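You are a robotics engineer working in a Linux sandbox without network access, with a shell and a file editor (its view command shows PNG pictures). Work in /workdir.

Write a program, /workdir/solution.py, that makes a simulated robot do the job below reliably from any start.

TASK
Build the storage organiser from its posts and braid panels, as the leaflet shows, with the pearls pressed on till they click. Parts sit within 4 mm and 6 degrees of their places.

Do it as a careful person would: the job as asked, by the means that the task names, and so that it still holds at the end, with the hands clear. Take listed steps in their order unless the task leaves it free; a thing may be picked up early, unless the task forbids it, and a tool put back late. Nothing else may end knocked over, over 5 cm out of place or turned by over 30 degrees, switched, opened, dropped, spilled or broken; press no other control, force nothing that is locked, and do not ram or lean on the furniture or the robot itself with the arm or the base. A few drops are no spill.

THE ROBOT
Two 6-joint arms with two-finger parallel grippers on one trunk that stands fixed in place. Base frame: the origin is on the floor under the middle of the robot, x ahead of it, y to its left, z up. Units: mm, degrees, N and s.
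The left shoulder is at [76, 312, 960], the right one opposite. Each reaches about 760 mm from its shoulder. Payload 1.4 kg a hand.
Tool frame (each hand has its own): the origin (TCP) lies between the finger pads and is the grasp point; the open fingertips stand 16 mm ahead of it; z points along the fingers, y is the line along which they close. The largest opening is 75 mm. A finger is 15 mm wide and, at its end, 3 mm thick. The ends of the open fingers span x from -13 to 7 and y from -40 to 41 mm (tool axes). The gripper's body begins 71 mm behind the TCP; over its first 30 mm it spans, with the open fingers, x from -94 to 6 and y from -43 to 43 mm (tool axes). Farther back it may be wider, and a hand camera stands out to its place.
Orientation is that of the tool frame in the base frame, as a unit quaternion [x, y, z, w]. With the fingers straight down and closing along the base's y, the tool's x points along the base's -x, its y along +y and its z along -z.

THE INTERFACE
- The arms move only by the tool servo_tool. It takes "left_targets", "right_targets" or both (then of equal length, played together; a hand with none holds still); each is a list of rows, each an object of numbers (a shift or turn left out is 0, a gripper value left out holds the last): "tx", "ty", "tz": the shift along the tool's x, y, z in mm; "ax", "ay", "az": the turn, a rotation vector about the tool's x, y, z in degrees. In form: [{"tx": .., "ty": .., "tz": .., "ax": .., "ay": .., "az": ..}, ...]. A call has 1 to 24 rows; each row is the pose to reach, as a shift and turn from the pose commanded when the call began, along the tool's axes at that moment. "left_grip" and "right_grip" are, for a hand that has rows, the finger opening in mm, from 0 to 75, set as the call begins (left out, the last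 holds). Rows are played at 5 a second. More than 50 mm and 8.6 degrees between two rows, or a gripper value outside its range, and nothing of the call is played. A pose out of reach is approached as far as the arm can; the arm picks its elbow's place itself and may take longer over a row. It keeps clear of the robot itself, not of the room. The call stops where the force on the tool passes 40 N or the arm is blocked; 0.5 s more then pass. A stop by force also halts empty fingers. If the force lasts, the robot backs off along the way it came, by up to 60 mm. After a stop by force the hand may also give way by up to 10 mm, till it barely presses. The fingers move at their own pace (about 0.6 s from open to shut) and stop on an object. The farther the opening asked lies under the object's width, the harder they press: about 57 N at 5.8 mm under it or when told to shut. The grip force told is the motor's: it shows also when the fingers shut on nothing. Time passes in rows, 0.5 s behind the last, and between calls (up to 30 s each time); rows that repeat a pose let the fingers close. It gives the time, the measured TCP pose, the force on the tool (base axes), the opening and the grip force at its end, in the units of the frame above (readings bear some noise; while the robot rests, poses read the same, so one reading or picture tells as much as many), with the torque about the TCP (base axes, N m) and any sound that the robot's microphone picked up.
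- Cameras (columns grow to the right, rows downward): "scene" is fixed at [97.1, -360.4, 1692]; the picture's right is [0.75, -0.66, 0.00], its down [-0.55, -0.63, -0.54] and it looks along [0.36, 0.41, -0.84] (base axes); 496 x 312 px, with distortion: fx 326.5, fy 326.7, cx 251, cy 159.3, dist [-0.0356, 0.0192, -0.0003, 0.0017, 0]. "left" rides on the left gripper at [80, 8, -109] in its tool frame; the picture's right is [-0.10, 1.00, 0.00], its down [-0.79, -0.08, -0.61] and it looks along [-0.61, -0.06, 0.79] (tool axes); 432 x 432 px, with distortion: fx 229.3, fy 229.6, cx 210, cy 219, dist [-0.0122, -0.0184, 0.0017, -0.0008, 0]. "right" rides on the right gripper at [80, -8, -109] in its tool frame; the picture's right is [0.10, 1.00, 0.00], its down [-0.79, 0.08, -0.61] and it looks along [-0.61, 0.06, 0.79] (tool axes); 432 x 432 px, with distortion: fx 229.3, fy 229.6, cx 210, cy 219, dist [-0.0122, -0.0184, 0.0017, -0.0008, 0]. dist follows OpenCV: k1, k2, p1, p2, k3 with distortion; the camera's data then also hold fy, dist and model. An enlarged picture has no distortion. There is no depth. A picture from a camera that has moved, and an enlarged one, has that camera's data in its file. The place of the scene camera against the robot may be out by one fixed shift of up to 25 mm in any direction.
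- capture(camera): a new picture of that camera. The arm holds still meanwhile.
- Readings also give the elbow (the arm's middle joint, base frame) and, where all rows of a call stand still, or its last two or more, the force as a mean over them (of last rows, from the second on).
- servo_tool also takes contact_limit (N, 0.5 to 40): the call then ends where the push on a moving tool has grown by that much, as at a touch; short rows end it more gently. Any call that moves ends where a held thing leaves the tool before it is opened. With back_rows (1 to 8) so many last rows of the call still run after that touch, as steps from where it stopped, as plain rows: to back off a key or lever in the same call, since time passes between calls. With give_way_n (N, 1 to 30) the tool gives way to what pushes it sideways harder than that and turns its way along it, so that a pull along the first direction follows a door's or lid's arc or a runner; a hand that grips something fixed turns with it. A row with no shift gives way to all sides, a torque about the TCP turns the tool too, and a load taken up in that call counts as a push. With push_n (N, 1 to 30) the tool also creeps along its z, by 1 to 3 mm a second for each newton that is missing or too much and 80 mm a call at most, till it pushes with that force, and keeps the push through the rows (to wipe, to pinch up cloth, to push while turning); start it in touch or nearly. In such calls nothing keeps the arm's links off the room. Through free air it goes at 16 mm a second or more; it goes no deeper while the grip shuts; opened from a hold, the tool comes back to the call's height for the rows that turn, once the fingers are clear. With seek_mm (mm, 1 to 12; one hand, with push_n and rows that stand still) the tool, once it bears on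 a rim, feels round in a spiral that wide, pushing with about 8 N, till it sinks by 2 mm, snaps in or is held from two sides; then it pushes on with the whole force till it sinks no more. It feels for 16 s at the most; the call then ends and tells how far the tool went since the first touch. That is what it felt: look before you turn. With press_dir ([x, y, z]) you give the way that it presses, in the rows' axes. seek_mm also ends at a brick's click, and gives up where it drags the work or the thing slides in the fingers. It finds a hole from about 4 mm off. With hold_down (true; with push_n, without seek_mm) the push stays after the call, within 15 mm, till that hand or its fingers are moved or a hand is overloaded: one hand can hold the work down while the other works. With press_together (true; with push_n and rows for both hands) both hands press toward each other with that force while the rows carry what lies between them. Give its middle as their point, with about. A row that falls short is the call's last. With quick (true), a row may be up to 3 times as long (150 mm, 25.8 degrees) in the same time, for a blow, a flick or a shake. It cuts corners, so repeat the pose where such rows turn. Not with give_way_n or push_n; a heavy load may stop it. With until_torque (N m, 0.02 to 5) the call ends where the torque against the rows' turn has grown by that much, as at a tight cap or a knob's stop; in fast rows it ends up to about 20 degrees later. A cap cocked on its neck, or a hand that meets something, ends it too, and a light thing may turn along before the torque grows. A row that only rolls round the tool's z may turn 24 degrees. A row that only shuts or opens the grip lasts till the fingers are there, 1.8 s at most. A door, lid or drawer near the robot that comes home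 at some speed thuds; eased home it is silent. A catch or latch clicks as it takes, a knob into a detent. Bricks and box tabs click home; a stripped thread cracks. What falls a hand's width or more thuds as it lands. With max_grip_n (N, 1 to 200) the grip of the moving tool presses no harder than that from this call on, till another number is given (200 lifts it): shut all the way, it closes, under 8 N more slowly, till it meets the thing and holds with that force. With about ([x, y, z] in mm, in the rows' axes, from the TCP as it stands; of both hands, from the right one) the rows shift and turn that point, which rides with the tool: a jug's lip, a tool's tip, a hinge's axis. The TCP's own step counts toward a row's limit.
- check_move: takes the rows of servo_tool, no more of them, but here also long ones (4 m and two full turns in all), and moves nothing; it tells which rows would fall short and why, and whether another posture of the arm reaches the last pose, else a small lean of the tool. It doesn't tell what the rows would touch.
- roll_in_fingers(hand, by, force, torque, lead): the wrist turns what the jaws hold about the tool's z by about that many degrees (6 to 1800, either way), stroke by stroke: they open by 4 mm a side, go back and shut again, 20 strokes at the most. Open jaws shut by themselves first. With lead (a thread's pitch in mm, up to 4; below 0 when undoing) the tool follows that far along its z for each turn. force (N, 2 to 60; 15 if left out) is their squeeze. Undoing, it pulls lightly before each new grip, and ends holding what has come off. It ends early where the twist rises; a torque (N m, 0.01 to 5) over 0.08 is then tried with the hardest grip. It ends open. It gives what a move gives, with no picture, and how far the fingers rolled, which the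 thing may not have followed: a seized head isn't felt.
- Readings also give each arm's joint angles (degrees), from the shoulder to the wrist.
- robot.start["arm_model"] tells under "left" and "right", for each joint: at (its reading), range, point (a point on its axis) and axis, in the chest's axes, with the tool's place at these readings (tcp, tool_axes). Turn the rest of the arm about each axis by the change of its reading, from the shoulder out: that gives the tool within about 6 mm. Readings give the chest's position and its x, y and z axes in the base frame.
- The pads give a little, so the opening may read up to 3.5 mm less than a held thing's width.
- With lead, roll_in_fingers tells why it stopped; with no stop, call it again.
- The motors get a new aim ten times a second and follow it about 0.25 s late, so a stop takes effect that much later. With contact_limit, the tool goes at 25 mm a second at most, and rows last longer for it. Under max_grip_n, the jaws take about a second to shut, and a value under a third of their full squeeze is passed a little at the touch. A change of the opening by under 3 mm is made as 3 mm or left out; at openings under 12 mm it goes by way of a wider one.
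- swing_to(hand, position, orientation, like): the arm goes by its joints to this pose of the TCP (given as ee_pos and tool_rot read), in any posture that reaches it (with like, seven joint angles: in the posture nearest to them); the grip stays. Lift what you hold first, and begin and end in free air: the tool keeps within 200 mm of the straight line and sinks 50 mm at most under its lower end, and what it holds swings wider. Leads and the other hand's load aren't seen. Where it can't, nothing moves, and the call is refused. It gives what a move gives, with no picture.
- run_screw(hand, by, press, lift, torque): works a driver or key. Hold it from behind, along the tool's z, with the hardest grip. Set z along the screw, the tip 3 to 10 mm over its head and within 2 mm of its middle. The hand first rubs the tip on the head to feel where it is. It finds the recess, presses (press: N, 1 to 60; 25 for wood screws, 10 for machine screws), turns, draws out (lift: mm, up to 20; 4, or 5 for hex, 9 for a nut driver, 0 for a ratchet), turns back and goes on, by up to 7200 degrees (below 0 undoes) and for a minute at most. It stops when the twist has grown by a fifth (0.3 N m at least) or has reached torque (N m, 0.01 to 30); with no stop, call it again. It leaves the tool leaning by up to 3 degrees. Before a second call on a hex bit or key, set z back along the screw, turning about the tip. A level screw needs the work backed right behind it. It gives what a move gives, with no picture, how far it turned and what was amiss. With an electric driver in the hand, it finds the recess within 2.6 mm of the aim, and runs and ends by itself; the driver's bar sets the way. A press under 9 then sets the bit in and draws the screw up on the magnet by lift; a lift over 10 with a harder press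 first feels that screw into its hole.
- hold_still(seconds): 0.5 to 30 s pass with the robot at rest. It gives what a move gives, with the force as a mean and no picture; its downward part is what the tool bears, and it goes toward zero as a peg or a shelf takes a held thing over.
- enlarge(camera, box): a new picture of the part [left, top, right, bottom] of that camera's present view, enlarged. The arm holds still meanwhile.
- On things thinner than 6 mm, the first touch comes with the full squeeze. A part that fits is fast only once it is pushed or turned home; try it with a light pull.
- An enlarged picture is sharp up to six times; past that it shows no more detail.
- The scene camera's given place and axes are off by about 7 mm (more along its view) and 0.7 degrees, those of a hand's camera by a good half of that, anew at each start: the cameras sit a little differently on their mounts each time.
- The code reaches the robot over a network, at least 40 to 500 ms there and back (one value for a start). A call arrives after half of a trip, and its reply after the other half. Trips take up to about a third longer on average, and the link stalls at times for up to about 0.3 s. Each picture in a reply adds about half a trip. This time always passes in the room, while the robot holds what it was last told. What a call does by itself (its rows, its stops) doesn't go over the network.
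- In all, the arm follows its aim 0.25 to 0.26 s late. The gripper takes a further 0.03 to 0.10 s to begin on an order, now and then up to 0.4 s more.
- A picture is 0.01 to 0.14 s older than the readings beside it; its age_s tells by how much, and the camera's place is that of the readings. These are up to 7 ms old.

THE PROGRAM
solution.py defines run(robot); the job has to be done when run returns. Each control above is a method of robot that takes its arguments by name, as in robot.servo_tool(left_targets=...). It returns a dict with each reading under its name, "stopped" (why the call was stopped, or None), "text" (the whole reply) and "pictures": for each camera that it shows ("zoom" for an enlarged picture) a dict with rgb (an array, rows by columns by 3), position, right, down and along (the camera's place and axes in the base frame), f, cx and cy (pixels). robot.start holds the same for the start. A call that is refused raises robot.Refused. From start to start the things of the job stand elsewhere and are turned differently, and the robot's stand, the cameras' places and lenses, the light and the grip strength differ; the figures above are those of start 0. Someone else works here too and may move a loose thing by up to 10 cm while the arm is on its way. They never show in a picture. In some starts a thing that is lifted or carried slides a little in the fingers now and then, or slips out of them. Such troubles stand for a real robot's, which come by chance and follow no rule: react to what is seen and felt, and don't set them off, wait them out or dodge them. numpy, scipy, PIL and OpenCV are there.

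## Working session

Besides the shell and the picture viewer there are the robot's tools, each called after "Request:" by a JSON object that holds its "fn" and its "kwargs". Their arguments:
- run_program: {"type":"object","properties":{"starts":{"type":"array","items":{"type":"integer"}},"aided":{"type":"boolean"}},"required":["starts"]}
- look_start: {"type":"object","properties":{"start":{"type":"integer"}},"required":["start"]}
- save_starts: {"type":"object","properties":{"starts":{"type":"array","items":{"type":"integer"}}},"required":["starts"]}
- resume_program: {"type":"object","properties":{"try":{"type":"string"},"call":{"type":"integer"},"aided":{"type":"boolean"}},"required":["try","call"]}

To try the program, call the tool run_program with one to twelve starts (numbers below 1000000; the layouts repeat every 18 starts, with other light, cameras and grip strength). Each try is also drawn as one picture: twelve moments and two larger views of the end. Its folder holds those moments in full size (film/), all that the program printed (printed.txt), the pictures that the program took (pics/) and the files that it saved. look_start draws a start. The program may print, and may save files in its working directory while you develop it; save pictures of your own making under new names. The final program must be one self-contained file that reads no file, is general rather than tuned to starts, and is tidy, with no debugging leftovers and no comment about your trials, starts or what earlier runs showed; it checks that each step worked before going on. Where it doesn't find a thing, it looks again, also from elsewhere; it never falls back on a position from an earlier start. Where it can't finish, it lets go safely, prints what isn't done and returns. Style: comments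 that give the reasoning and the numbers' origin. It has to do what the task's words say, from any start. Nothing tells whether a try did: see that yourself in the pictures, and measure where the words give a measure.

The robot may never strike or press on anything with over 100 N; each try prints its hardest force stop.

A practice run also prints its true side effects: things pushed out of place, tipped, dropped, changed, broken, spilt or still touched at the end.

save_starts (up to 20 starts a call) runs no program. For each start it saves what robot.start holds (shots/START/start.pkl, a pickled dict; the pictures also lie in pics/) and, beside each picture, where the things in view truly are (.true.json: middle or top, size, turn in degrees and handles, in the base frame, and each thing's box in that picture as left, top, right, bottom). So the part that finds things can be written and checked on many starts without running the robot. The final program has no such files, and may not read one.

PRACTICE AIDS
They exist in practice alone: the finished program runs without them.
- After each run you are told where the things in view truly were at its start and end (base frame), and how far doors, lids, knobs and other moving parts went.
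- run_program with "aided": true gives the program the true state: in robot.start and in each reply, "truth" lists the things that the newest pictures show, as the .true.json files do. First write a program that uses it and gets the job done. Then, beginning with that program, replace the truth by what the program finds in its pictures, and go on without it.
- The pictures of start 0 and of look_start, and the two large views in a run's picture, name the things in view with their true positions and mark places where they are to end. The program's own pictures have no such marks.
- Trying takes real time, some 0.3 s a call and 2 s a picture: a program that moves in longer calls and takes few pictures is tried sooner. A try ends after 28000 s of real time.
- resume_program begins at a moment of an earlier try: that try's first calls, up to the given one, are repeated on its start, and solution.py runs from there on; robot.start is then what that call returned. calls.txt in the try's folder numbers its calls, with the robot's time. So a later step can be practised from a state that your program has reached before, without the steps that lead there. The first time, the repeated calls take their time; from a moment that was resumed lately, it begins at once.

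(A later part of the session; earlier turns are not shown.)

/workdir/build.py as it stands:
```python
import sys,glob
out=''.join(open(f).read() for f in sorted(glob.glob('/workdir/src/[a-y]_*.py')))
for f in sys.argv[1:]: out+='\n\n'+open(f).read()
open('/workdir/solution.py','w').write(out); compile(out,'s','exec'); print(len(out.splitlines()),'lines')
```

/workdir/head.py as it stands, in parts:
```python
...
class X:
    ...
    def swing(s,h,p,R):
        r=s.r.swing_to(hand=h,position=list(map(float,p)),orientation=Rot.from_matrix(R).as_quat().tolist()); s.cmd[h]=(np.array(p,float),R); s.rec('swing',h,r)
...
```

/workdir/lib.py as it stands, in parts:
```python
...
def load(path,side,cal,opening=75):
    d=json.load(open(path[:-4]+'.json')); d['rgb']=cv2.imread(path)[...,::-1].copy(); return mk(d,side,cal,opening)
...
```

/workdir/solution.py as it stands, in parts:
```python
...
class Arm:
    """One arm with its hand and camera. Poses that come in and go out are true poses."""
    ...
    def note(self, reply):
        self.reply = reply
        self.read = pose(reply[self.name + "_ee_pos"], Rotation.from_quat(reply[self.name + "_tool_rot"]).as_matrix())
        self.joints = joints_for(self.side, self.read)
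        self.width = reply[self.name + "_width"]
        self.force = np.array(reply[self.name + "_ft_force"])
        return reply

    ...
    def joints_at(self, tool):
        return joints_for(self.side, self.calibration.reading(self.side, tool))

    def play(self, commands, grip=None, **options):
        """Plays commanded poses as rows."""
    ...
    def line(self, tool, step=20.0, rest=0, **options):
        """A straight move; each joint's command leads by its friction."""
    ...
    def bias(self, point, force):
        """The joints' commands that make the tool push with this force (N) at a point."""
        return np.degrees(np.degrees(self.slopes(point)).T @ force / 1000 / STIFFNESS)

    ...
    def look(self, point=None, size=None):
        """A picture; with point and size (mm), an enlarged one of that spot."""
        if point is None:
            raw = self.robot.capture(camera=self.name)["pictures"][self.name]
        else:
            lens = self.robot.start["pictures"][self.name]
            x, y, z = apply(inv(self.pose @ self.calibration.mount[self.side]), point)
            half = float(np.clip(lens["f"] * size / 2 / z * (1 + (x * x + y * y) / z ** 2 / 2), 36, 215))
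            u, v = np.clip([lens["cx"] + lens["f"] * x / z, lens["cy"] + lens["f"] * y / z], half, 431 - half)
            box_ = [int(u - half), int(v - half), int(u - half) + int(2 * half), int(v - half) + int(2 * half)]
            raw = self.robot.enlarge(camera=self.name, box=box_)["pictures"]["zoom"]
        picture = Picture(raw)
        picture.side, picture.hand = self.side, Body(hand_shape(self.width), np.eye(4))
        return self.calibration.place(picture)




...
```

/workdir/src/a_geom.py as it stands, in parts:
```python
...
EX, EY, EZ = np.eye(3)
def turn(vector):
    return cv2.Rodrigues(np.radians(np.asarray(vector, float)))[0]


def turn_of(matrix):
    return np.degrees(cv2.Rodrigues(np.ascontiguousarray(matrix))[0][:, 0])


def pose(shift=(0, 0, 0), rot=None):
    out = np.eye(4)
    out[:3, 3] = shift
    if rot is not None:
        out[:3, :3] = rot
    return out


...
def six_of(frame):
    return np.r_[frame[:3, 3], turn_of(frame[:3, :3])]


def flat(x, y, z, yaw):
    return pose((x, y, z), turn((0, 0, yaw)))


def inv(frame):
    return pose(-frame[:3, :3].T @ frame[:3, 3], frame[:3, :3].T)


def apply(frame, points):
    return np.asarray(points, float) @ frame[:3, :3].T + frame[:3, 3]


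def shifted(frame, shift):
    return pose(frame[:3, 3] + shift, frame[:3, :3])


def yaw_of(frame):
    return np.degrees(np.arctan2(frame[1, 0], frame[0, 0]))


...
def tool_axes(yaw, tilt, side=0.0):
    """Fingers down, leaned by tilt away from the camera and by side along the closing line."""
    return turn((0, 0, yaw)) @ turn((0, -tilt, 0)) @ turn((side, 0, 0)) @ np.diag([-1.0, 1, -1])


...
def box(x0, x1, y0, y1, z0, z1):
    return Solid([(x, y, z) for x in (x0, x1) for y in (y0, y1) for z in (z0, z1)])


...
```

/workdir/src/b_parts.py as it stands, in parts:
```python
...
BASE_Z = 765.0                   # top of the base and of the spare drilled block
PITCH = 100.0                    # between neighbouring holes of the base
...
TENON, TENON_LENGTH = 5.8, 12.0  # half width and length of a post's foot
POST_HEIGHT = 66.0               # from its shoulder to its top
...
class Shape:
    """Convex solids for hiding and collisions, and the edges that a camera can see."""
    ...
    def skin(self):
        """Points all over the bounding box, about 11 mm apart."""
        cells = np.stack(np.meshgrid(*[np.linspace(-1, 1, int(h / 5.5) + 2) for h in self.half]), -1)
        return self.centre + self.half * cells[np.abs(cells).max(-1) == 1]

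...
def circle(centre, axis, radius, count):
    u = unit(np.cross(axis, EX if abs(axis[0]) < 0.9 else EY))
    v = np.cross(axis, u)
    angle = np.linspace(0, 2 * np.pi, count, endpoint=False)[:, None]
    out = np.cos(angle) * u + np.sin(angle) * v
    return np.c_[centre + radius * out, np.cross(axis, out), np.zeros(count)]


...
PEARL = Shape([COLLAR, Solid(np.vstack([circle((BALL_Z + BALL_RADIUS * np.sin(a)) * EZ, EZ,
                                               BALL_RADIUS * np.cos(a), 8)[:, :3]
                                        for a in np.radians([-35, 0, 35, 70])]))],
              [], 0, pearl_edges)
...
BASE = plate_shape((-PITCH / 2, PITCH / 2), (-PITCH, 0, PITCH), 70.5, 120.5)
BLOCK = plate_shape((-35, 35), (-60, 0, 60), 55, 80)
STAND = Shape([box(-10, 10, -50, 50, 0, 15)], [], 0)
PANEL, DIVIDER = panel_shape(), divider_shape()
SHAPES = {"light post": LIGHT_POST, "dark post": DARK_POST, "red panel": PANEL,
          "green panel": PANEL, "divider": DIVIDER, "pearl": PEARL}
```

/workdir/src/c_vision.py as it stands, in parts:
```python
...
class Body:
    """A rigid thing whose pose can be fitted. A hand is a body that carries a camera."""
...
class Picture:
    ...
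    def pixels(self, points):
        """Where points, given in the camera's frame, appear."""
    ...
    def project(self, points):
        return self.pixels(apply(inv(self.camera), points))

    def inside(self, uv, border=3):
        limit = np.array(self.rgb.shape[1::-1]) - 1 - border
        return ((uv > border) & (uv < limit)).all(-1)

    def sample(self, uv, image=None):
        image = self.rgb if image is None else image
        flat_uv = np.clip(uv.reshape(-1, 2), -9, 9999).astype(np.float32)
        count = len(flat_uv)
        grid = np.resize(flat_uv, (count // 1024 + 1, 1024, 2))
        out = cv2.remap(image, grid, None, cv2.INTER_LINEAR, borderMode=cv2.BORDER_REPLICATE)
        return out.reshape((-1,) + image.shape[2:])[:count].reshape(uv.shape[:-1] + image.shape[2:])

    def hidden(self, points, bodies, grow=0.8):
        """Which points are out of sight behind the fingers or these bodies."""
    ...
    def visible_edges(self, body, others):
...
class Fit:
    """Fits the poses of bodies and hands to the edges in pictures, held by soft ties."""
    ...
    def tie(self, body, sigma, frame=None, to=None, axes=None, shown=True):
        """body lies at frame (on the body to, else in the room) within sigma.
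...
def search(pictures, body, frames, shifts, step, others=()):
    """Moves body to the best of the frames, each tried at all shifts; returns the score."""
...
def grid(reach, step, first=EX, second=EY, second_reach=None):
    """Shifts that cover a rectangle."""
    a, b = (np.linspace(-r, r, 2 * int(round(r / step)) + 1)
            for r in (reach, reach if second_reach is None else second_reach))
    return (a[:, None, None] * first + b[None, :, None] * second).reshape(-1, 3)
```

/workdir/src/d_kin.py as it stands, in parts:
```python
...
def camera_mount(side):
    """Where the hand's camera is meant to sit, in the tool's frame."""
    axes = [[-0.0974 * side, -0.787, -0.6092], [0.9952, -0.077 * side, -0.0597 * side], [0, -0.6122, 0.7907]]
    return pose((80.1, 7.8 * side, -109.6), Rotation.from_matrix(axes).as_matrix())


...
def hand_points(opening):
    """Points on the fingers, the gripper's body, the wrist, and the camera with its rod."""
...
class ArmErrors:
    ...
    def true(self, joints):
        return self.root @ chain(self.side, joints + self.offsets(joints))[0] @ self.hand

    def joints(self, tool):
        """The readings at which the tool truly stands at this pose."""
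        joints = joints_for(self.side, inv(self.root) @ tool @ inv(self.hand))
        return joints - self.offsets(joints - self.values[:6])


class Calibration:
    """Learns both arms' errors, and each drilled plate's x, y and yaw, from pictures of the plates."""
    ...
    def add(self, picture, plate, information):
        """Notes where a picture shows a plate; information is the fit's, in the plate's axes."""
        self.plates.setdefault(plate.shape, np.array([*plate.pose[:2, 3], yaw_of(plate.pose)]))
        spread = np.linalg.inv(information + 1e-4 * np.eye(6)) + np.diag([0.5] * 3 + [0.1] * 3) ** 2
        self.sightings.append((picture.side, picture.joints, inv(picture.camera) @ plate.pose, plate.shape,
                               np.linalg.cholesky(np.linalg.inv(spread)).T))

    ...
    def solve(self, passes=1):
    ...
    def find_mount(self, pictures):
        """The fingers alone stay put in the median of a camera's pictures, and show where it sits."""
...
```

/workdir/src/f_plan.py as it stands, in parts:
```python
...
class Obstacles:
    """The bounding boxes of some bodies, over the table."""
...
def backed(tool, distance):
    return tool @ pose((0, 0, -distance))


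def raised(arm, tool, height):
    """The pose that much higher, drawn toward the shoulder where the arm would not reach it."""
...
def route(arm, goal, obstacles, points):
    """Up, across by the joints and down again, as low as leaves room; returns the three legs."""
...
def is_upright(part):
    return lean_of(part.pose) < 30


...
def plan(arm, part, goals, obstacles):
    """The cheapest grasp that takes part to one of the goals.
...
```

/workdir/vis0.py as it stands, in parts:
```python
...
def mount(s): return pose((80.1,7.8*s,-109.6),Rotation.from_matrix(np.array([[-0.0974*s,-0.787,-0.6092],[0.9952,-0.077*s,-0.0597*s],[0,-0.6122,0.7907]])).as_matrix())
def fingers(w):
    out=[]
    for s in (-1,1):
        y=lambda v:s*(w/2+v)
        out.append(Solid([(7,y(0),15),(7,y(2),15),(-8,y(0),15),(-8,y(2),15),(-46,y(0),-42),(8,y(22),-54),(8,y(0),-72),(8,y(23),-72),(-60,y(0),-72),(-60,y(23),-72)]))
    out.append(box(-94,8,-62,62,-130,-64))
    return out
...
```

```bash
cd /workdir && python3 - <<'EOF'
s=open('src/e_arm.py').read()
s=s.replace('''            lens = self.robot.start["pictures"][self.name]
''','''            focal, *centre = self.lens
''').replace('''np.clip(lens["f"] * size''','''np.clip(focal * size''').replace('''np.clip([lens["cx"] + lens["f"] * x / z, lens["cy"] + lens["f"] * y / z], half, 431 - half)''','''np.clip(centre + focal * np.array([x, y]) / z, half, 431 - half)''')
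s=s.replace('''        self.lag = RUN_UP_LAG.copy()
''','''        self.lens = [robot.start["pictures"][self.name][key] for key in ("f", "cx", "cy")]
        self.lag = RUN_UP_LAG.copy()
''')
open('src/e_arm.py','w').write(s)
EOF
cat > src/g_find.py <<'EOF'
# ---------------------------------------------------------------- finding things


def rectified(picture, xs, ys, z, camera=None):
    """The picture's colours on a level grid, and which of them it really shows."""
    points = np.stack(np.broadcast_arrays(xs[:, None], ys[None], z), -1).astype(float)
    local = apply(inv(picture.camera if camera is None else camera), points)
    uv = picture.pixels(local)
    seen = picture.inside(uv) & (local[..., 2] > 30)
    seen[seen] = ~picture.hidden(apply(picture.camera, local[seen]), [], 4)
    return picture.sample(uv), seen


def spot_plate(picture, shape, pitches):
    """The likeliest pose of a light plate on the dark board; the camera's pitch may be off."""
    step, rim = 3.0, 14
    xs, ys = np.arange(150, 850, step), np.arange(-450, 650, step)
    reach = np.ceil(np.hypot(*shape.half[:2]) / step + 5) * step
    x, y = np.meshgrid(*[np.arange(-reach, reach + 1, step)] * 2, indexing="ij")
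    best = (-np.inf, None)
    for pitch in pitches:
        camera = picture.camera @ pose(rot=turn((pitch, 0, 0)))
        rgb, seen = rectified(picture, xs, ys, BASE_Z, camera)
        light = np.log(rgb[..., 0] + 15)
        light = (np.clip(light - np.median(light[seen]), -0.6, 0.6) * seen).astype(np.float32)
        for yaw in range(-45, 46, 3):
            c, s = np.cos(np.radians(yaw)), np.sin(np.radians(yaw))
            out = np.maximum(abs(c * x + s * y) - shape.half[0], abs(c * y - s * x) - shape.half[1])
            band = np.abs(out) < rim
            template = -np.sign(out) * band
            match = cv2.matchTemplate(light, (template - band * template[band].mean()).astype(np.float32), cv2.TM_CCORR)
            i, j = np.unravel_index(match.argmax(), match.shape)
            if match[i, j] > best[0]:
                best = (match[i, j], picture.camera @ inv(camera) @ flat(xs[i] + reach, ys[j] + reach, BASE_Z, yaw))
    return best[1]


def sight_plate(calibration, picture, shape, guess, reach):
    """Fits a plate's holes near guess; if they are there, the calibration learns from it."""
    plate = Body(shape, guess)
    turns = [guess @ pose(rot=turn((0, lean, yaw))) for yaw in (-3, 0, 3) for lean in (-3, 0, 3)]
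    search([picture], plate, turns if reach > 10 else [guess], grid(reach, 2), 2)
    fit = Fit([picture]).tie(plate, [15, 15, 15, 4, 4, 4]).solve((5, 3, 2, 1.5, 1))
    share, count = fit.support[plate]
    if share < 0.7 or count < 70:
        return False
    calibration.add(picture, plate, fit.information)
    return True


def aimed(arm, eye, target, swivel=0.0, lean=0.0):
    """A pose within reach whose camera, near eye, has target in the clear part of its picture."""
    for _ in range(40):
        sight = np.asarray(target, float) - eye
        tilt = np.degrees(np.arctan2(np.hypot(*sight[:2]), -sight[2])) - 20
        rot = tool_axes(np.degrees(np.arctan2(sight[1], sight[0])) + swivel, tilt, lean)
        tool = pose(eye - rot @ camera_mount(arm.side)[:3, 3], rot)
        if arm.room(tool) > 8 and eye[0] > 150:
            break
        eye = eye + 0.1 * (np.array([230, 300 * arm.side, 1060]) - eye)
    return tool


def locate(pictures, part, reach, others=(), turns=(0,)):
    """Fits a part that rests on the table, near where it was; returns how well it matches."""
    start = part.pose
    middle = apply(start, part.shape.centre)
    frames = [pose(middle) @ flat(0, 0, 0, yaw) @ pose(-middle) @ start for yaw in turns]
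    step = max(1.0, reach / 10)
    search(pictures, part, frames, grid(reach, step), step, others)
    level = inv(part.pose) @ pose(apply(part.pose, part.shape.centre))
    height = pose((0, 0, start[2, 3] - part.pose[2, 3])) @ part.pose
    lean = 3 if part.shape in (PANEL, DIVIDER) else 0.4
    fit = Fit(pictures, others).tie(part, [9, 9, 1.5, lean, lean, 20], height, axes=level).solve()
    return fit.support[part]


EOF
cat > src/h_job.py <<'EOF'
# ---------------------------------------------------------------- the job


class Place:
    """Where a part belongs, in the base's frame; it fits there at every multiple of period."""

    def __init__(self, kind, x, y, z, yaw, period):
        self.kind, self.frame, self.period, self.part = kind, flat(x, y, z, yaw), period, None


def leaflet():
    """The leaflet's steps in their order. Within a step the order is free."""
    half = PITCH / 2
    return [[Place("light post" if y else "dark post", x, y, 0, 0, 90) for x in (half, -half) for y in (-PITCH, 0, PITCH)],
            [Place("red panel", x, y, 0, 0, 180) for x in (half, -half) for y in (half, -half)],
            [Place("green panel", 0, y, 0, 90, 180) for y in (PITCH, -PITCH)],
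            [Place("divider", 0, 0, 0, 90, 180)],
            [Place("pearl", x, y, POST_HEIGHT, 0, 15) for x in (half, -half) for y in (-PITCH, PITCH)]]


# Survey views of the left arm: the camera's place and what it looks at, both from the base's
# middle, and a swivel and lean that exercise the wrist. The right arm's are their mirror image.
VIEWS = [((-250, 230, 310), (0, 0), 0, 0), ((-90, 300, 290), (0, 60), 0, 8), ((-260, -10, 260), (0, 60), 10, -8),
         ((-130, 110, 330), (0, 60), -25, 0), ((-270, 140, 215), (0, 40), 0, 10), ((-330, 260, 330), (-110, 250), 0, 0),
         ((-250, 430, 300), (-60, 240), 0, 0), ((-240, 100, 300), (-40, 290), 0, 0),
         ((-130, 280, 310), (60, 290), 0, 0), ((-110, 450, 280), (70, 270), 0, 0)]


class Job:
    def __init__(self, robot):
        self.robot, self.calibration = robot, Calibration()
        self.left, self.right = (Arm(robot, self.calibration, side) for side in (1, -1))
        self.steps = leaflet()
        self.places = [place for step in self.steps for place in step]
        self.base = self.board = None
        self.fixtures, self.loose = [], []

    # ---- what is where

    def built(self):
        return [place.part for place in self.places if place.part]

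    def bodies(self, *without):
        return [b for b in [self.base, *self.fixtures, *self.loose, *self.built()] if b not in without]

    def move_base(self, frame):
        """The base lies flat on the board and takes along what is built on it."""
        frame = flat(*frame[:2, 3], BASE_Z, yaw_of(frame))
        for part in self.built():
            part.pose = frame @ inv(self.base.pose) @ part.pose
        self.base.pose = frame

    def view_from(self, arm, tool):
        try:
            arm.swing(arm.joints_at(tool))
        except self.robot.Refused:
            return None
        arm.note(self.robot.hold_still(seconds=0.7))
        return arm.look()

    def calibrate(self):
        """Finds the base and looks at it from many sides, which shows each arm's errors."""
        calibration, pictures = self.calibration, []
        for arm in (self.left, self.right):
            own, mirror = [], np.array([1, arm.side, 1])
            for x, y, tilt in [(362, 100, 20), (330, 0, 10), (400, 200, 25), (420, 50, 30)]:
                picture = self.view_from(arm, pose((x, y * arm.side, 985), tool_axes(0, tilt)))
                if picture:
                    own.append(picture)
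                    if sight_plate(calibration, picture, BASE, spot_plate(picture, BASE, (-6, -3, 0, 3, 6)), 18):
                        break
            else:
                raise Trouble("the base is not to be found")
            for index, (eye, target, swivel, lean) in enumerate(VIEWS):
                if index < 4:
                    calibration.solve()
                middle = calibration.plate(BASE)[:3, 3]
                picture = self.view_from(arm, aimed(arm, middle + mirror * eye, middle + mirror * (*target, 0),
                                                    swivel * arm.side, lean * arm.side))
                if picture:
                    own.append(picture)
                    sight_plate(calibration, picture, BASE, calibration.plate(BASE), 18)
            arm.swing(arm.joints_at(arm.home))
            calibration.find_mount(own)
            pictures += own
        calibration.solve(2)
        pictures = [calibration.place(picture) for picture in pictures]
        # The spare block is a second landmark, right among the loose parts.
        for picture in pictures:
            if BLOCK in calibration.plates:
                break
            if picture.side > 0:
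                sight_plate(calibration, picture, BLOCK, spot_plate(picture, BLOCK, (0,)), 12)
        if BLOCK in calibration.plates:
            calibration.sightings.pop()
            for picture in pictures:
                sight_plate(calibration, picture, BLOCK, calibration.plate(BLOCK), 6)
            calibration.solve(2)
            self.fixtures.append(Body(BLOCK, calibration.plate(BLOCK)))
        self.base = Body(BASE, calibration.plate(BASE))
        return [calibration.place(picture) for picture in pictures]

    # ---- carrying

    def go(self, arm, tool, opening=None, without=()):
        """Travels to a pose, with the hand and what it holds clear of everything known."""
        points = hand_points(max(arm.width, opening or 0))
        if arm.held:
            points = np.r_[points, apply(arm.grasp, arm.held.shape.skin())]
        up, across, down = route(arm, tool, Obstacles(self.bodies(*without)), points)
        if up:
            arm.follow(up)
        if not arm.in_step:
            arm.swing(arm.joints)
        arm.follow(across, rest=1 if down else 3, grip=opening)
        if down:
            arm.follow(down, rest=2)

    def park(self, arm):
        if np.linalg.norm(arm.pose[:3, 3] - arm.home[:3, 3]) > 30:
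            self.go(arm, arm.home)

    def refind(self, arm, part, reach):
        """Looks closely at a part that is about to be taken; someone may have moved it."""
        middle, before = apply(part.pose, part.shape.centre), part.pose
        picture = arm.look(middle, 2 * np.linalg.norm(part.shape.half) + 2 * reach + 10)
        share, count = locate([picture], part, reach, self.bodies(part), (-8, 0, 8) if reach > 5 else (0,))
        self.trace("refind", picture, [part], share, count, six_of(inv(before) @ part.pose))
        if share < 0.5 or count < 20:
            part.pose = before
            raise Trouble("the %s is not where it was" % part.kind)

    def take(self, arm, part, grasp):
        self.park(self.right if arm is self.left else self.left)
        middle = part.shape.centre
        offset = grasp.tool[:3, 3] - apply(part.pose, middle)
        self.go(arm, backed(grasp.tool, 50), grasp.opening)
        before = part.pose
        self.refind(arm, part, 10)
        swivel = 0 if part.shape is PEARL and is_upright(part) else turn_of(part.pose[:3, :3] @ before[:3, :3].T)[2]
        tool = flat(*apply(part.pose, middle), swivel) @ pose(offset, grasp.tool[:3, :3])
        arm.line(tool, 10, rest=2)
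        reached = arm.pose
        arm.fingers(0, max_grip_n=8 if grasp.skew else 200)
        self.loose.remove(part)
        arm.held, arm.grasp = part, pose((inv(reached) @ tool)[:3, 3] * (1, 0, 1)) @ grasp.held
        arm.line(raised(arm, reached, 25), 8)
        if grasp.skew:
            arm.fingers(0, max_grip_n=200)
        self.trace("took", None, [], part.kind, arm.width, six_of(inv(tool) @ reached))
        if abs(arm.width - grasp.width + 1) > 3.5:
            raise Trouble("the fingers did not get the %s" % part.kind)

    def release(self, arm, spare=16):
        """Takes the strain off the wrist, so that the hand stays put, and lets go."""
        relaxed = np.r_[arm.command[:3], arm.joints[3:]]
        arm.play([relaxed] * 2)
        part, arm.held = arm.held, None
        part.pose = arm.pose @ arm.grasp
        arm.fingers(min(75, arm.width + spare))
        return part

    def inspect(self, arm, point, size, near=()):
        """Measures the held part against the base and the parts near, all in the same pictures.

        Returns the base's pose as this posture sees it; the parts near are moved to match.
        """
        whole, close = arm.look(), arm.look(point, size)
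        close.hand, part = whole.hand, arm.held
        base = Body(BASE, self.base.pose)
        others = [b for b in self.built() if b not in near]
        fit = Fit([whole, close], others).tie(base, [3, 3, 1, 0.2, 0.2, 1.5])
        for post in near:
            place = next(p for p in self.places if p.part is post)
            fit.tie(post, [0.4, 0.4, 0.2, 1, 1, 3], place.frame @ flat(0, 0, 0, 90 * round(yaw_of(inv(base.pose) @ post.pose) / 90)), to=base)
        if part:
            part.pose = whole.hand.pose @ arm.grasp
            fit.tie(part, [2, 0.7, 2, 0.7, 3, 0.7], to=whole.hand, axes=pose(inv(arm.grasp)[:3, 3], arm.grasp[:3, :3].T))
        fit.solve((4, 2.5, 1.5, 0.9, 0.6))
        if part:
            arm.grasp = inv(whole.hand.pose) @ part.pose
        self.trace("inspect", close, fit.shown, [np.round(v, 2).tolist() for v in fit.support.values()], six_of(inv(self.base.pose) @ base.pose))
        seen = [post.pose for post in near]
        self.move_base(base.pose)
        for post, frame in zip(near, seen):
            post.pose = frame
        return base.pose

    # ---- posts

    def post_entry(self, arm, hole):
        """A post leans toward the arm, so that one corner of its tenon drops into the hole first.

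        Returns that corner's signs, and the post's pose by the corner's shift and the lean.
        """
        toward = apply(inv(hole), (60, 300 * arm.side, 0))
        signs = np.array([np.sign(toward[0]) or 1, np.sign(toward[1]) or 1, 0])

        def leaned(inside, depth, lean):
            return (hole @ pose(signs * (TENON - inside) - depth * EZ, turn(lean * np.cross(EZ, signs)))
                    @ pose(TENON_LENGTH * EZ - signs * TENON))
        return signs, leaned

    def post_goals(self, arm, places):
        def goals(grasp):
            for place, yaw in itertools.product(places, range(0, 360, 90)):
                hole = self.base.pose @ place.frame @ flat(0, 0, 0, yaw)
                poses = [hole, self.post_entry(arm, hole)[1](2, 0, 9), shifted(hole, 35 * EZ)]
                yield (place, yaw), [p @ inv(grasp.held) for p in poses], 0
        return goals

    def insert_post(self, arm, place, yaw):
        frame = place.frame @ flat(0, 0, 0, yaw)
        signs, leaned = self.post_entry(arm, self.base.pose @ frame)
        corner = signs * TENON - TENON_LENGTH * EZ
        self.go(arm, leaned(2, -16, 9) @ inv(arm.grasp))
        for attempt in range(5):
            for gap in (7, 4):
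                if attempt == 0 or gap == 4:
                    arm.poise(leaned(2, 0, 9) @ inv(arm.grasp), apply(arm.grasp, [corner]), gap, 2.5)
                    hole = self.inspect(arm, apply(self.base.pose @ frame, (0, 0, 8)), 60) @ frame
                    leaned = self.post_entry(arm, hole)[1]
            contact, tip = leaned(2, 0, 9) @ inv(arm.grasp), apply(arm.grasp, [corner])
            if np.abs(arm.misses(contact, tip)[0, :2]).max() > 1:
                arm.poise(contact, tip, 3, 1)

            def depth():
                return -apply(inv(hole) @ arm.pose, tip[0])[2]

            def commands(poses, extra):
                return [arm.joints_at(p @ inv(arm.grasp)) + extra for p in poses]

            # The corner goes in; a push of 1 N draws it to the hole's corner, and the post is set upright.
            miss = arm.misses(contact, tip)
            push = arm.bias(hole[:3, 3], hole[:3, :3] @ signs)
            down = arm.command + arm.dip(hole[:3, 3], 2.5 - depth())
            aside = np.r_[down[:3], arm.joints[3:] + push[3:]]
            arm.play([down] * 3 + [aside] * 3 + [aside + arm.dip(hole[:3, 3], 2)] * 3)
            d1 = depth()
            arm.play(commands([leaned(0, 4 + 3 * t, 9 * (1 - t)) for t in (0.2, 0.4, 0.6, 0.8, 1, 1)], push))
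            d2 = depth()
            if depth() > 3.2:
                arm.play(commands([leaned(0, d, 0) for d in (9, 12, 15, 15.5, 15.5)], arm.bias(hole[:3, 3], -4 * EZ) * (0, 0, 0, 1, 1, 1)))
            self.trace("post", None, [], miss, d1, d2, depth(), arm.force)
            if depth() > 10:
                return
            arm.line(leaned(0, -12, 0) @ inv(arm.grasp), 6)
        raise Trouble("the post does not go into its hole")

    def fitted(self, arm, place, yaw):
        """Lets go of a part that is home and draws the hand away."""
        part = self.release(arm)
        part.pose = self.base.pose @ place.frame @ flat(0, 0, 0, yaw)
        place.part = part
        arm.line(backed(arm.pose, 45), 12)


EOF
cat > exp/common.py <<'EOF'
import pickle, os, time
np.set_printoptions(precision=1,suppress=True,linewidth=200)
LOG=open('log.txt','w'); COUNT=[0,0]
def P(*a): print(*[round(float(x),2) if isinstance(x,(float,np.floating)) else x for x in a],file=LOG,flush=True)
def dbg(pic,bodies,name,others=()):
    scale=1.25
    im=cv2.resize((255*(pic.rgb[...,::-1]/255.)**.7).astype(np.uint8),None,fx=scale,fy=scale,interpolation=cv2.INTER_CUBIC)
    cols=[(0,255,0),(0,0,255),(255,0,255),(255,255,0),(255,0,0)]
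    for i,b in enumerate(bodies):
        for u,v in pic.project(apply(b.pose,pic.visible_edges(b,list(bodies)+list(others))[:,:3])):
            cv2.circle(im,(int(round((u+.5)*scale-.5)),int(round((v+.5)*scale-.5))),1,cols[i%5],-1)
    cv2.imwrite(name+'.jpg',im[::-1,::-1])
def _trace(self,what,pic,bodies,*a):
    P('  ',COUNT[0],what,*a)
    if pic is not None: dbg(pic,bodies,'d%04d'%COUNT[0])
Job.trace=_trace
class Counted:
    def __init__(s,r): s.r=r; s.start=r.start; s.Refused=r.Refused
    def __getattr__(s,n):
        f=getattr(s.r,n)
        def g(**k):
            COUNT[0]+=1; return f(**k)
        return g
def save(job):
    G={id(v):k for k,v in globals().items() if isinstance(v,(Shape,type)) and getattr(v,'__module__','')==Job.__module__}
    class Pk(pickle.Pickler):
        def persistent_id(s,o): return 'robot' if o is job.robot else G.get(id(o))
    with open('state%d.pkl'%COUNT[0],'wb') as f: Pk(f).dump(job)
    P('== saved',COUNT[0],round(time.process_time()),round(time.time()-T0))
def restore(robot,path):
    class Up(pickle.Unpickler):
        def persistent_load(s,k): return robot if k=='robot' else globals()[k]
    COUNT[0]=int(path.split('state')[1][:-4])
    return Up(open('/workdir/runs/'+path,'rb')).load()
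T0=time.time()
def known(job,L):
    b=job.base.pose; off=b[:3,3]-np.round(b[:3,3]/50)*50; off[2]=0
    job.board=Body(Shape([box(-160,160,-440,440,-9,0)],[],0),b@flat(-45,0,-16,0)); job.fixtures.append(job.board)
    for k,x,y in [('red panel',80,-210),('green panel',15,-210),('red panel',-50,-210),('red panel',15,-335),('green panel',-50,-335),('red panel',-115,-335),('divider',80,-335)]:
        job.loose.append(Body(SHAPES[k],b@flat(x,y,-16,0),k)); job.fixtures.append(Body(STAND,b@flat(x,y,-16,0)))
    for k,x,y,z,yaw,lean in L:
        s=SHAPES[k]; job.loose.append(Body(s,flat(*(np.array([x,y,z])+off),yaw)@pose(rot=turn((0,lean,0)))@pose(-s.centre),k))
S0=[('light post',550,411,792,36,0),('light post',649,318,783,-102,0),('dark post',426,285,788,-13,0),('dark post',504,392,788,-25,0),('light post',331,265,792,146,0),('light post',611,387,792,40,0),
    ('pearl',655,250,755,0,0),('pearl',334,325,761,-38,87),('pearl',441,429,761,0,87),('pearl',501,348,761,0,87)]
EOF
cat > exp/j1.py <<'EOF'
def run(robot):
    job=Job(Counted(robot)); pics=job.calibrate(); known(job,S0); A=job.left
    cal=job.calibration
    P(job.base.pose[:3,3],[f.pose[:3,3] for f in job.fixtures[:1]],len(cal.sightings),np.std([six_of(inv(cal.errors[s].true(j)@cal.mount[s]@seen)@cal.plate(n)) for s,j,seen,n,w in cal.sightings],0)*10)
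    save(job)
    for part,place in ((job.loose[11],job.places[5]),(job.loose[9],job.places[4])):
        g=plan(A,part,job.post_goals(A,[place]),Obstacles(job.bodies(part))); P(part.kind,g.cost,g.skew,g.opening,six_of(g.held))
        job.take(A,part,g); job.insert_post(A,*g.goal)
        if place is job.places[4]: save(job)
        job.fitted(A,*g.goal); save(job)
EOF
python3 build.py exp/common.py exp/j1.py
```

```text
1401 lines
```

Request:
{"fn": "run_program", "kwargs": {"starts": [0]}}

```text
start 0: the program ran to its end; ended at 155 s after 110 calls; force stops 0; side effects: none; picture: runs/014_start0/film.png
truly, at the start (base frame, mm): organiser base middle [500.0, 0.0, 757.0], turned -90.0 degrees; corner post middle [550.0, 411.0, 792.0], turned 36.0 degrees; corner post middle [649.0, 318.0, 783.0], turned -102.0 degrees; dark post middle [426.0, 285.0, 788.0], turned -13.0 degrees; dark post middle [504.0, 392.0, 788.0], turned -25.0 degrees; corner post middle [331.0, 265.0, 792.0], turned 146.0 degrees; corner post middle [611.0, 387.0, 792.0], turned 40.0 degrees; braid panel middle [580.0, -210.0, 780.0], turned -90.0 degrees; braid panel middle [515.0, -335.0, 780.0], turned -90.0 degrees; braid panel middle [450.0, -210.0, 780.0], turned -90.0 degrees; braid panel middle [385.0, -335.0, 780.0], turned -90.0 degrees; braid panel middle [450.0, -335.0, 780.0], turned -90.0 degrees; braid panel middle [515.0, -210.0, 780.0], turned -90.0 degrees; handle divider middle [580.0, -335.0, 803.0], turned -90.0 degrees; pearl finial middle [441.0, 429.0, 761.0], turned 15.0 degrees; pearl finial middle [501.0, 348.0, 761.0], turned 123.0 degrees
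truly, at the end (base frame, mm): organiser base middle [500.0, 0.0, 757.0], turned -90.0 degrees; corner post middle [550.0, 411.0, 792.0], turned 36.0 degrees; corner post middle [649.0, 318.0, 783.0], turned -102.0 degrees; dark post middle [450.0, 0.0, 792.0], turned -1.0 degrees; corner post middle [450.0, 100.0, 796.0], turned 89.0 degrees; corner post middle [611.0, 387.0, 792.0], turned 40.0 degrees; braid panel middle [580.0, -210.0, 780.0], turned -90.0 degrees; braid panel middle [515.0, -335.0, 780.0], turned -90.0 degrees; braid panel middle [450.0, -210.0, 780.0], turned -90.0 degrees; braid panel middle [385.0, -335.0, 780.0], turned -90.0 degrees; braid panel middle [450.0, -335.0, 780.0], turned -90.0 degrees; braid panel middle [515.0, -210.0, 780.0], turned -90.0 degrees; handle divider middle [580.0, -335.0, 803.0], turned -90.0 degrees; pearl finial middle [655.0, 250.0, 755.0], turned -154.0 degrees; pearl finial middle [334.0, 325.0, 761.0], turned 51.0 degrees; black work board middle [455.0, 0.0, 752.0], turned -90.0 degrees
```

```bash
cd /workdir
cat runs/014_start0/log.txt
```

```text
[501.1   1.5 765. ] [array([535.8, 251.2, 765. ])] 41 [10.1 15.4  9.6  2.   2.5  1.6]
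== saved 68 11 97
light post 0.67 0 44.0 [ 15.7   0.   43.2 177.3   0.  -31.3]
   71 refind 0.96 248 [ 1.7 -0.   2.9 -0.3  0.4 -0.3]
   74 took light post 21.2 [ 0.6 -2.   0.6  0.2  0.2 -0.1]
   79 inspect [[0.99, 129.0], [0.85, 270.0]] [-0.1  1.9  1.7  0.1  0.1  0. ]
   82 inspect [[1.0, 114.0], [0.86, 281.0]] [ 0.1 -0.2  1.9  0.1  0.   0. ]
   86 post [[-0.5 -0.2  0. ]] 2.75 6.02 12.42 [-0.4  0.4  3.1]
== saved 89 12 144
dark post 0.67 0 44.0 [  15.7    0.    43.2   -0.  -160.     0. ]
   93 refind 0.96 210 [-1.4  1.1  2.2  0.2 -0.  -0.2]
   96 took dark post 21.2 [ 1.2  0.1 -0.6  0.   0.1  0. ]
   101 inspect [[0.99, 131.0], [0.86, 258.0]] [0.2 0.5 1.3 0.1 0.1 0. ]
   104 inspect [[0.99, 113.0], [0.84, 257.0]] [ 0.1 -0.   1.4  0.1  0.   0.1]
   107 post [[-0.7  0.3  0. ]] 2.86 5.73 11.84 [0.9 0.6 2.5]
== saved 107 13 204
== saved 110 13 211
```

```bash
cd /workdir && cat > exp/j2.py <<'EOF'
def run(robot):
    job=restore(Counted(robot),'014_start0/state110.pkl'); A=job.right
    place=job.steps[1][2]; part=job.loose[2]; posts=[job.places[4].part,job.places[5].part]
    def goals(g):
        for k in (0,180):
            G=job.base.pose@place.frame@flat(0,0,0,k); T=G@inv(g.held); yield k,[T,shifted(T,(0,0,40)),shifted(T,(0,0,75))],0
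    g=plan(A,part,goals,Obstacles(job.bodies(part))); P(g.cost,g.skew,g.opening,g.goal,six_of(g.held))
    job.take(A,part,g)
    def slot():
        a,b=[apply(p.pose,(0,0,66)) for p in posts]
        m=[]
        for p,d in zip(posts,(b-a,a-b)):
            ax=[s*p.pose[:3,i] for i in (0,1) for s in (1,-1)]; m.append(apply(p.pose,(0,0,66))+8.5*max(ax,key=lambda v:v@d))
        d=m[1]-m[0]
        return flat(*(m[0]+m[1])/2,np.degrees(np.arctan2(d[1],d[0]))-90)
    flip=flat(0,0,0,g.goal)
    job.go(A,shifted(slot(),(0,0,20))@flip@inv(A.grasp)); save(job)
    ends=np.array([(0,-40,0),(0,40,0.)])
    def rel(): return apply(inv(slot())@A.pose@A.grasp@flip,ends).ravel()
    for k,(ox,oy,psi) in enumerate([(0,0,0),(0,0,0),(1,0,0),(-1,0,0),(2,0,0),(-2,0,0),(0,2,0),(0,-2,0),(1.5,0,5),(-1.5,0,5),(0,0,5)]):
        def contact(): return slot()@pose((ox,oy,43*np.sin(np.radians(abs(psi)))),turn((psi,0,0)))@flip@inv(A.grasp)
        pts=lambda: apply(A.grasp@flip,ends)
        for gap in (6,3)[k>0:]:
            A.poise(contact(),pts(),gap,1.5); job.inspect(A,slot()[:3,3],130,posts)
        if np.abs(A.misses(contact(),pts())[:,:2]).max()>.5: A.poise(contact(),pts(),3,.5)
        P('case',ox,oy,psi,'miss',A.misses(contact(),pts()).ravel(),'rel',rel(),'grasp',six_of(A.grasp))
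        S=slot(); h=min(rel()[[2,5]])
        A.play([A.command+A.dip(S[:3,3],h+4)]*3); P('  dip',rel(),A.force)
        A.follow([A.joints_at(shifted(S,(0,0,-z))@flip@inv(A.grasp)) for z in (4,6,8,8)]); P('  in ',rel(),A.force)
        job.inspect(A,slot()[:3,3],130,posts); P('  saw',rel())
        if k<10: A.line(shifted(S,(0,0,15))@flip@inv(A.grasp),6)
    A.line(shifted(S,(0,0,-66))@flip@inv(A.grasp),8,rest=2); P('  home',rel(),A.force)
    job.inspect(A,slot()[:3,3],130,posts); P('  saw',rel())
    job.fitted(A,place,g.goal); save(job)
EOF
python3 build.py exp/common.py exp/j2.py
```

```text
1425 lines
```

Request:
{"fn": "resume_program", "kwargs": {"try": "014_start0", "call": 110}}

```text
start 0: the program ran to its end; ended at 408 s after 165 calls; force stops 0; side effects: none; picture: runs/015_start0/film.png
truly, at the start (base frame, mm): organiser base middle [500.0, 0.0, 757.0], turned -90.0 degrees; corner post middle [550.0, 411.0, 792.0], turned 36.0 degrees; corner post middle [649.0, 318.0, 783.0], turned -102.0 degrees; dark post middle [426.0, 285.0, 788.0], turned -13.0 degrees; dark post middle [504.0, 392.0, 788.0], turned -25.0 degrees; corner post middle [331.0, 265.0, 792.0], turned 146.0 degrees; corner post middle [611.0, 387.0, 792.0], turned 40.0 degrees; braid panel middle [580.0, -210.0, 780.0], turned -90.0 degrees; braid panel middle [515.0, -335.0, 780.0], turned -90.0 degrees; braid panel middle [450.0, -210.0, 780.0], turned -90.0 degrees; braid panel middle [385.0, -335.0, 780.0], turned -90.0 degrees; braid panel middle [450.0, -335.0, 780.0], turned -90.0 degrees; braid panel middle [515.0, -210.0, 780.0], turned -90.0 degrees; handle divider middle [580.0, -335.0, 803.0], turned -90.0 degrees; pearl finial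 middle [441.0, 429.0, 761.0], turned 15.0 degrees; pearl finial middle [501.0, 348.0, 761.0], turned 123.0 degrees
truly, at the end (base frame, mm): organiser base middle [500.0, 1.0, 757.0], turned -90.0 degrees; corner post middle [550.0, 411.0, 792.0], turned 36.0 degrees; corner post middle [649.0, 318.0, 783.0], turned -102.0 degrees; dark post middle [450.0, 1.0, 792.0], turned 0.0 degrees; dark post middle [504.0, 392.0, 788.0], turned -25.0 degrees; corner post middle [450.0, 148.0, 769.0], turned -90.0 degrees; corner post middle [611.0, 387.0, 792.0], turned 40.0 degrees; braid panel middle [580.0, -210.0, 780.0], turned -90.0 degrees; braid panel middle [515.0, -335.0, 780.0], turned -90.0 degrees; braid panel middle [449.0, 60.0, 796.0], turned -91.0 degrees; braid panel middle [385.0, -335.0, 780.0], turned -90.0 degrees; braid panel middle [450.0, -335.0, 780.0], turned -90.0 degrees; braid panel middle [515.0, -210.0, 780.0], turned -90.0 degrees; handle divider middle [580.0, -335.0, 803.0], turned -90.0 degrees; pearl finial middle [441.0, 430.0, 761.0], turned 15.0 degrees; pearl finial middle [501.0, 348.0, 761.0], turned 123.0 degrees
```

```bash
cd /workdir && cat runs/015*/log.txt | sed 's/\[\[/[/; s/\]\]/]/' ; ls runs/015*/*.jpg | wc -l
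```

```text
2.33 0 28.0 0 [  20.3    0.    43.5  113.4 -113.4  -25.1]
   115 refind 0.88 101 [ -1.4 -14.4   5.3  -1.8   0.7   0.7]
   118 took red panel 5.5 [ 0.4 -0.1  0.9  0.2  0.   0.1]
== saved 121 2 223
   130 inspect [0.88, 36.0], [0.38, 101.0], [0.81, 136.0], [0.78, 196.0] [-2.7 -1.7 -1.3 -0.7  0.3 -1.3]
   135 inspect [1.0, 39.0], [0.46, 120.0], [0.76, 157.0], [0.73, 185.0] [ 1.3 -0.  -0.1 -1.   0.4  0.8]
case 0 0 0 miss [ 0.3 -0.4  0.  -0.1 -0.4  0.1] rel [  0.5 -40.2   1.1   0.1  39.8   1.3] grasp [  21.9   -0.4   50.4  110.2 -109.3  -30.8]
  dip [  1.8 -35.4  -0.8   0.8  44.6   0.2] [-4.8 -4.   6. ]
  in  [  2.8 -29.1  -2.9   1.6  50.9   0.5] [2.9 0.8 6.7]
   141 inspect [0.97, 35.0], [0.36, 91.0], [0.67, 166.0], [0.8, 189.0] [-0.5  1.2  0.2 -0.4  0.6 -0.8]
  saw [  2.2 -25.   -3.7  -0.1  54.5   4.9]
   150 inspect [0.98, 45.0], [0.47, 126.0], [0.92, 171.0], [0.71, 174.0] [ 1.5 -3.1  2.1 -0.5  0.7  0.7]
case 0 0 0 miss [-0.7 -5.7  0.  -0.4 -5.7 -1.6] rel [ -0.5 -45.6   0.7  -0.2  34.4  -0.9] grasp [  16.7   -0.4   47.8  112.3 -111.3  -28. ]
  dip [ -0.4 -41.1  -0.7  -0.6  38.9  -1.1] [-6.1 -4.9  0.7]
  in  [ -0.5 -34.7  -3.6  -1.2  45.3  -1.5] [-5.9 -4.   3.3]
   161 inspect [0.98, 51.0], [0.54, 155.0], [0.75, 133.0], [0.78, 164.0] [-1.7  2.1  1.2 -0.4  0.5  0. ]
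  saw [  1.  -32.5  -2.2   1.   47.1   5.3]
   165 inspect [0.9, 46.0], [0.43, 134.0], [0.87, 135.0], [0.77, 166.0] [ 1.5 -1.5  2.1 -0.3  0.5  0.1]
case 1 0 0 miss [ 0.6 -6.6 -0.   1.1 -6.6 -2.6] rel [  1.1 -47.1  -3.    1.6  32.9  -5.9] grasp [  11.9   -0.9   43.8  116.4 -113.5  -23. ]
  dip [  2.7 -45.5  -2.2   3.1  34.5  -4.6] [-5.8 -4.  -1.3]
  in  [ -0.9 -42.9  -8.8  -0.9  37.1  -9.8] [-0.1 -0.7 -0.7]
   176 inspect [0.98, 62.0], [0.47, 139.0], [0.93, 141.0], [0.69, 143.0] [ 0.4  1.2  3.1 -0.1  0.3 -0.1]
  saw [ -0.5 -42.6  -9.9   0.8  37.4 -12. ]
   182 inspect [0.88, 49.0], [0.51, 156.0], [0.87, 159.0], [0.75, 160.0] [-1.2  0.4  1.5 -0.5  0.5  0.3]
case -1 0 0 miss [-0.4  0.2  0.1 -0.4  0.2  0.3] rel [ -0.1 -38.6   7.1  -0.   41.4   8. ] grasp [  11.8   -0.8   44.6  116.1 -113.5  -23.1]
  dip [  0.5 -29.2   1.5  -0.2  50.7   5.4] [-0.4 -2.  16.1]
  in  [  2.3 -23.    0.8   1.2  56.8   6.6] [ 2.5  1.8 12.4]
   192 inspect [0.82, 32.0], [0.39, 97.0], [0.69, 209.0], [0.74, 174.0] [-1.3  1.5 -1.8 -0.3  0.3 -1.1]
  saw [  2.1 -25.9   4.8  -0.1  53.7  11.6]
   198 inspect [1.0, 56.0], [0.46, 142.0], [0.44, 46.0], [0.79, 176.0] [ 3.1 -2.3  1.7 -0.2  0.3  0.9]
case 2 0 0 miss [-0.1 -0.3  0.1 -0.5 -0.3 -0.5] rel [  2.8 -39.5   4.7   2.3  40.5   4.6] grasp [  11.7   -0.3   45.   115.4 -114.   -23.1]
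  dip [  1.9 -40.4  -4.7   1.4  39.6  -5.3] [-4.6 -3.3 -0.9]
  in  [ -1.7 -41.5 -10.3  -2.2  38.5 -10.9] [ 5.4  4.9 -0.4]
   204 inspect [1.0, 67.0], [0.43, 127.0], [0.62, 90.0], [0.76, 147.0] [-0.9  1.   4.2 -0.1  0.4  0. ]
  saw [ -0.3 -45.9 -14.7   0.   33.7 -22.6]
   208 inspect [0.94, 47.0], [0.44, 129.0], [0.68, 160.0], [0.79, 167.0] [-0.1 -1.8  3.9 -0.3  0.9 -0.4]
case -2 0 0 miss [-0.2  0.1  0.  -0.4  0.1  0.2] rel [ -2.1 -39.9   0.3  -2.3  40.1   0.6] grasp [  11.6   -0.9   47.5  115.5 -112.8  -24.4]
  dip [  0.7 -37.5  -0.8   0.3  42.5  -0.1] [-4.  -2.7 -0.8]
  in  [ -1.2 -39.7  -7.5  -1.4  40.3  -7.5] [-2.9 -2.8 -0.7]
   215 inspect [0.91, 61.0], [0.45, 130.0], [0.67, 72.0], [0.77, 172.0] [ 0.2  0.7  3.2 -0.1  0.6  0.4]
  saw [ -2.3 -42.3  -6.2  -1.9  37.6 -11.2]
   219 inspect [0.8, 37.0], [0.34, 97.0], [0.69, 158.0], [0.77, 176.0] [ 0.   0.3  2.8 -0.3  0.7 -0.5]
case 0 2 0 miss [ 0.6 -0.3  0.1  0.5 -0.3 -0.2] rel [  1.2 -37.8   3.    1.   42.2   3.1] grasp [  11.6   -0.3   46.7  114.8 -114.   -24.1]
  dip [  0.5 -38.2  -3.9   0.5  41.8  -4.1] [-5.5 -4.6 -1.4]
  in  [ -3.1 -41.9 -11.3  -3.2  38.1 -11.9] [5.3 5.3 0.5]
   226 inspect [0.94, 61.0], [0.53, 154.0], [0.85, 58.0], [0.82, 164.0] [ 0.5 -0.5  4.1 -0.1  0.3  0.6]
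  saw [ -3.2 -41.5 -12.6  -2.3  38.3 -18.3]
   230 inspect [1.0, 58.0], [0.6, 184.0], [0.64, 108.0], [0.78, 180.0] [-0.7 -0.1  3.7 -0.2  0.7 -0.1]
case 0 -2 0 miss [-0.3 -0.4  0.  -0.5 -0.4  0.1] rel [ -0.2 -42.3   0.5  -0.4  37.7   0.6] grasp [  12.    -0.2   47.5  114.  -113.2  -25.1]
  dip [  1.7 -40.1  -1.1   1.4  39.9  -0.6] [-5.5 -3.4 -0.6]
  in  [ -1.3 -41.5 -10.5  -1.6  38.5 -10.8] [4.  4.1 1. ]
   237 inspect [0.94, 61.0], [0.54, 157.0], [0.48, 74.0], [0.78, 154.0] [-0.5  0.5  4.7 -0.3  0.5  0. ]
  saw [ -0.7 -44.1 -12.   -0.1  35.9 -15.7]
   241 inspect [0.81, 29.0], [0.44, 121.0], [0.7, 167.0], [0.83, 195.0] [ 0.8 -0.5  3.4 -0.3  0.6 -0.6]
case 1.5 0 5 miss [-0.1  0.6  0.1  0.2  0.6  0.2] rel [  2.  -38.7   3.4   2.2  40.9  10.8] grasp [  11.5   -0.1   48.9  114.4 -112.9  -24.6]
  dip [  1.3 -39.6  -3.8   1.4  40.1   3. ] [-5.4 -2.9 -1. ]
  in  [  1.  -37.5  -7.4   0.4  42.5  -6.4] [2.7 1.2 2. ]
   249 inspect [0.99, 67.0], [0.59, 171.0], [0.69, 120.0], [0.84, 167.0] [-1.8  1.8  3.  -0.2  0.5  0.8]
  saw [  3.4 -41.6  -6.2   2.1  38.3  -9. ]
   253 inspect [0.85, 35.0], [0.49, 167.0], [0.65, 175.0], [0.8, 185.0] [ 0.6 -2.3  3.2 -0.3  0.7 -0.8]
case -1.5 0 5 miss [0.1 0.4 0.1 0.2 0.4 0.3] rel [ -0.7 -38.8   4.1  -0.6  40.9  11.8] grasp [  11.6   -0.3   46.1  115.  -114.1  -23.8]
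  dip [ -1.8 -40.6  -5.2  -1.8  39.1   1.6] [-1.9 -1.8  0.9]
  in  [  2.1 -38.   -7.2   1.5  42.   -6.5] [-3.4 -2.4 -1.4]
   258 inspect [1.0, 65.0], [0.49, 145.0], [0.72, 89.0], [0.85, 169.0] [ 0.3  2.1  2.8 -0.2  0.4  0.7]
  saw [  0.6 -42.   -7.1   2.5  37.8 -12.1]
   262 inspect [0.82, 33.0], [0.42, 118.0], [0.65, 157.0], [0.78, 179.0] [ 1.1 -1.4  2.5 -0.1  0.6 -0.6]
case 0 0 5 miss [-0.   0.2  0.1 -0.3  0.2  0.1] rel [  0.5 -39.2   3.    0.2  40.4  10.4] grasp [  11.6   -0.2   47.5  114.6 -113.6  -24.3]
  dip [  1.7 -38.1  -4.2   1.4  41.6   3.1] [-5.4 -4.5 -1.6]
  in  [  2.4 -36.5  -7.    1.8  43.5  -5.9] [ 0.7 -0.5 -0.2]
   269 inspect [0.91, 61.0], [0.58, 171.0], [0.66, 107.0], [0.79, 157.0] [-1.6  1.5  3.  -0.2  0.4  0.7]
  saw [  3.4 -40.8  -6.8   3.7  39.1 -10.8]
  home [ -0.9 -42.6 -64.9   0.6  37.4 -65.3] [3.2 2.6 9. ]
   272 inspect [0.85, 53.0], [0.55, 174.0], [0.6, 25.0], [0.83, 5.0] [ 0.5 -3.3  2.1 -0.1  0.5 -0.1]
  saw [ -1.9 -41.8 -64.2  -2.6  38.2 -64.2]
== saved 275 11 648
25
```

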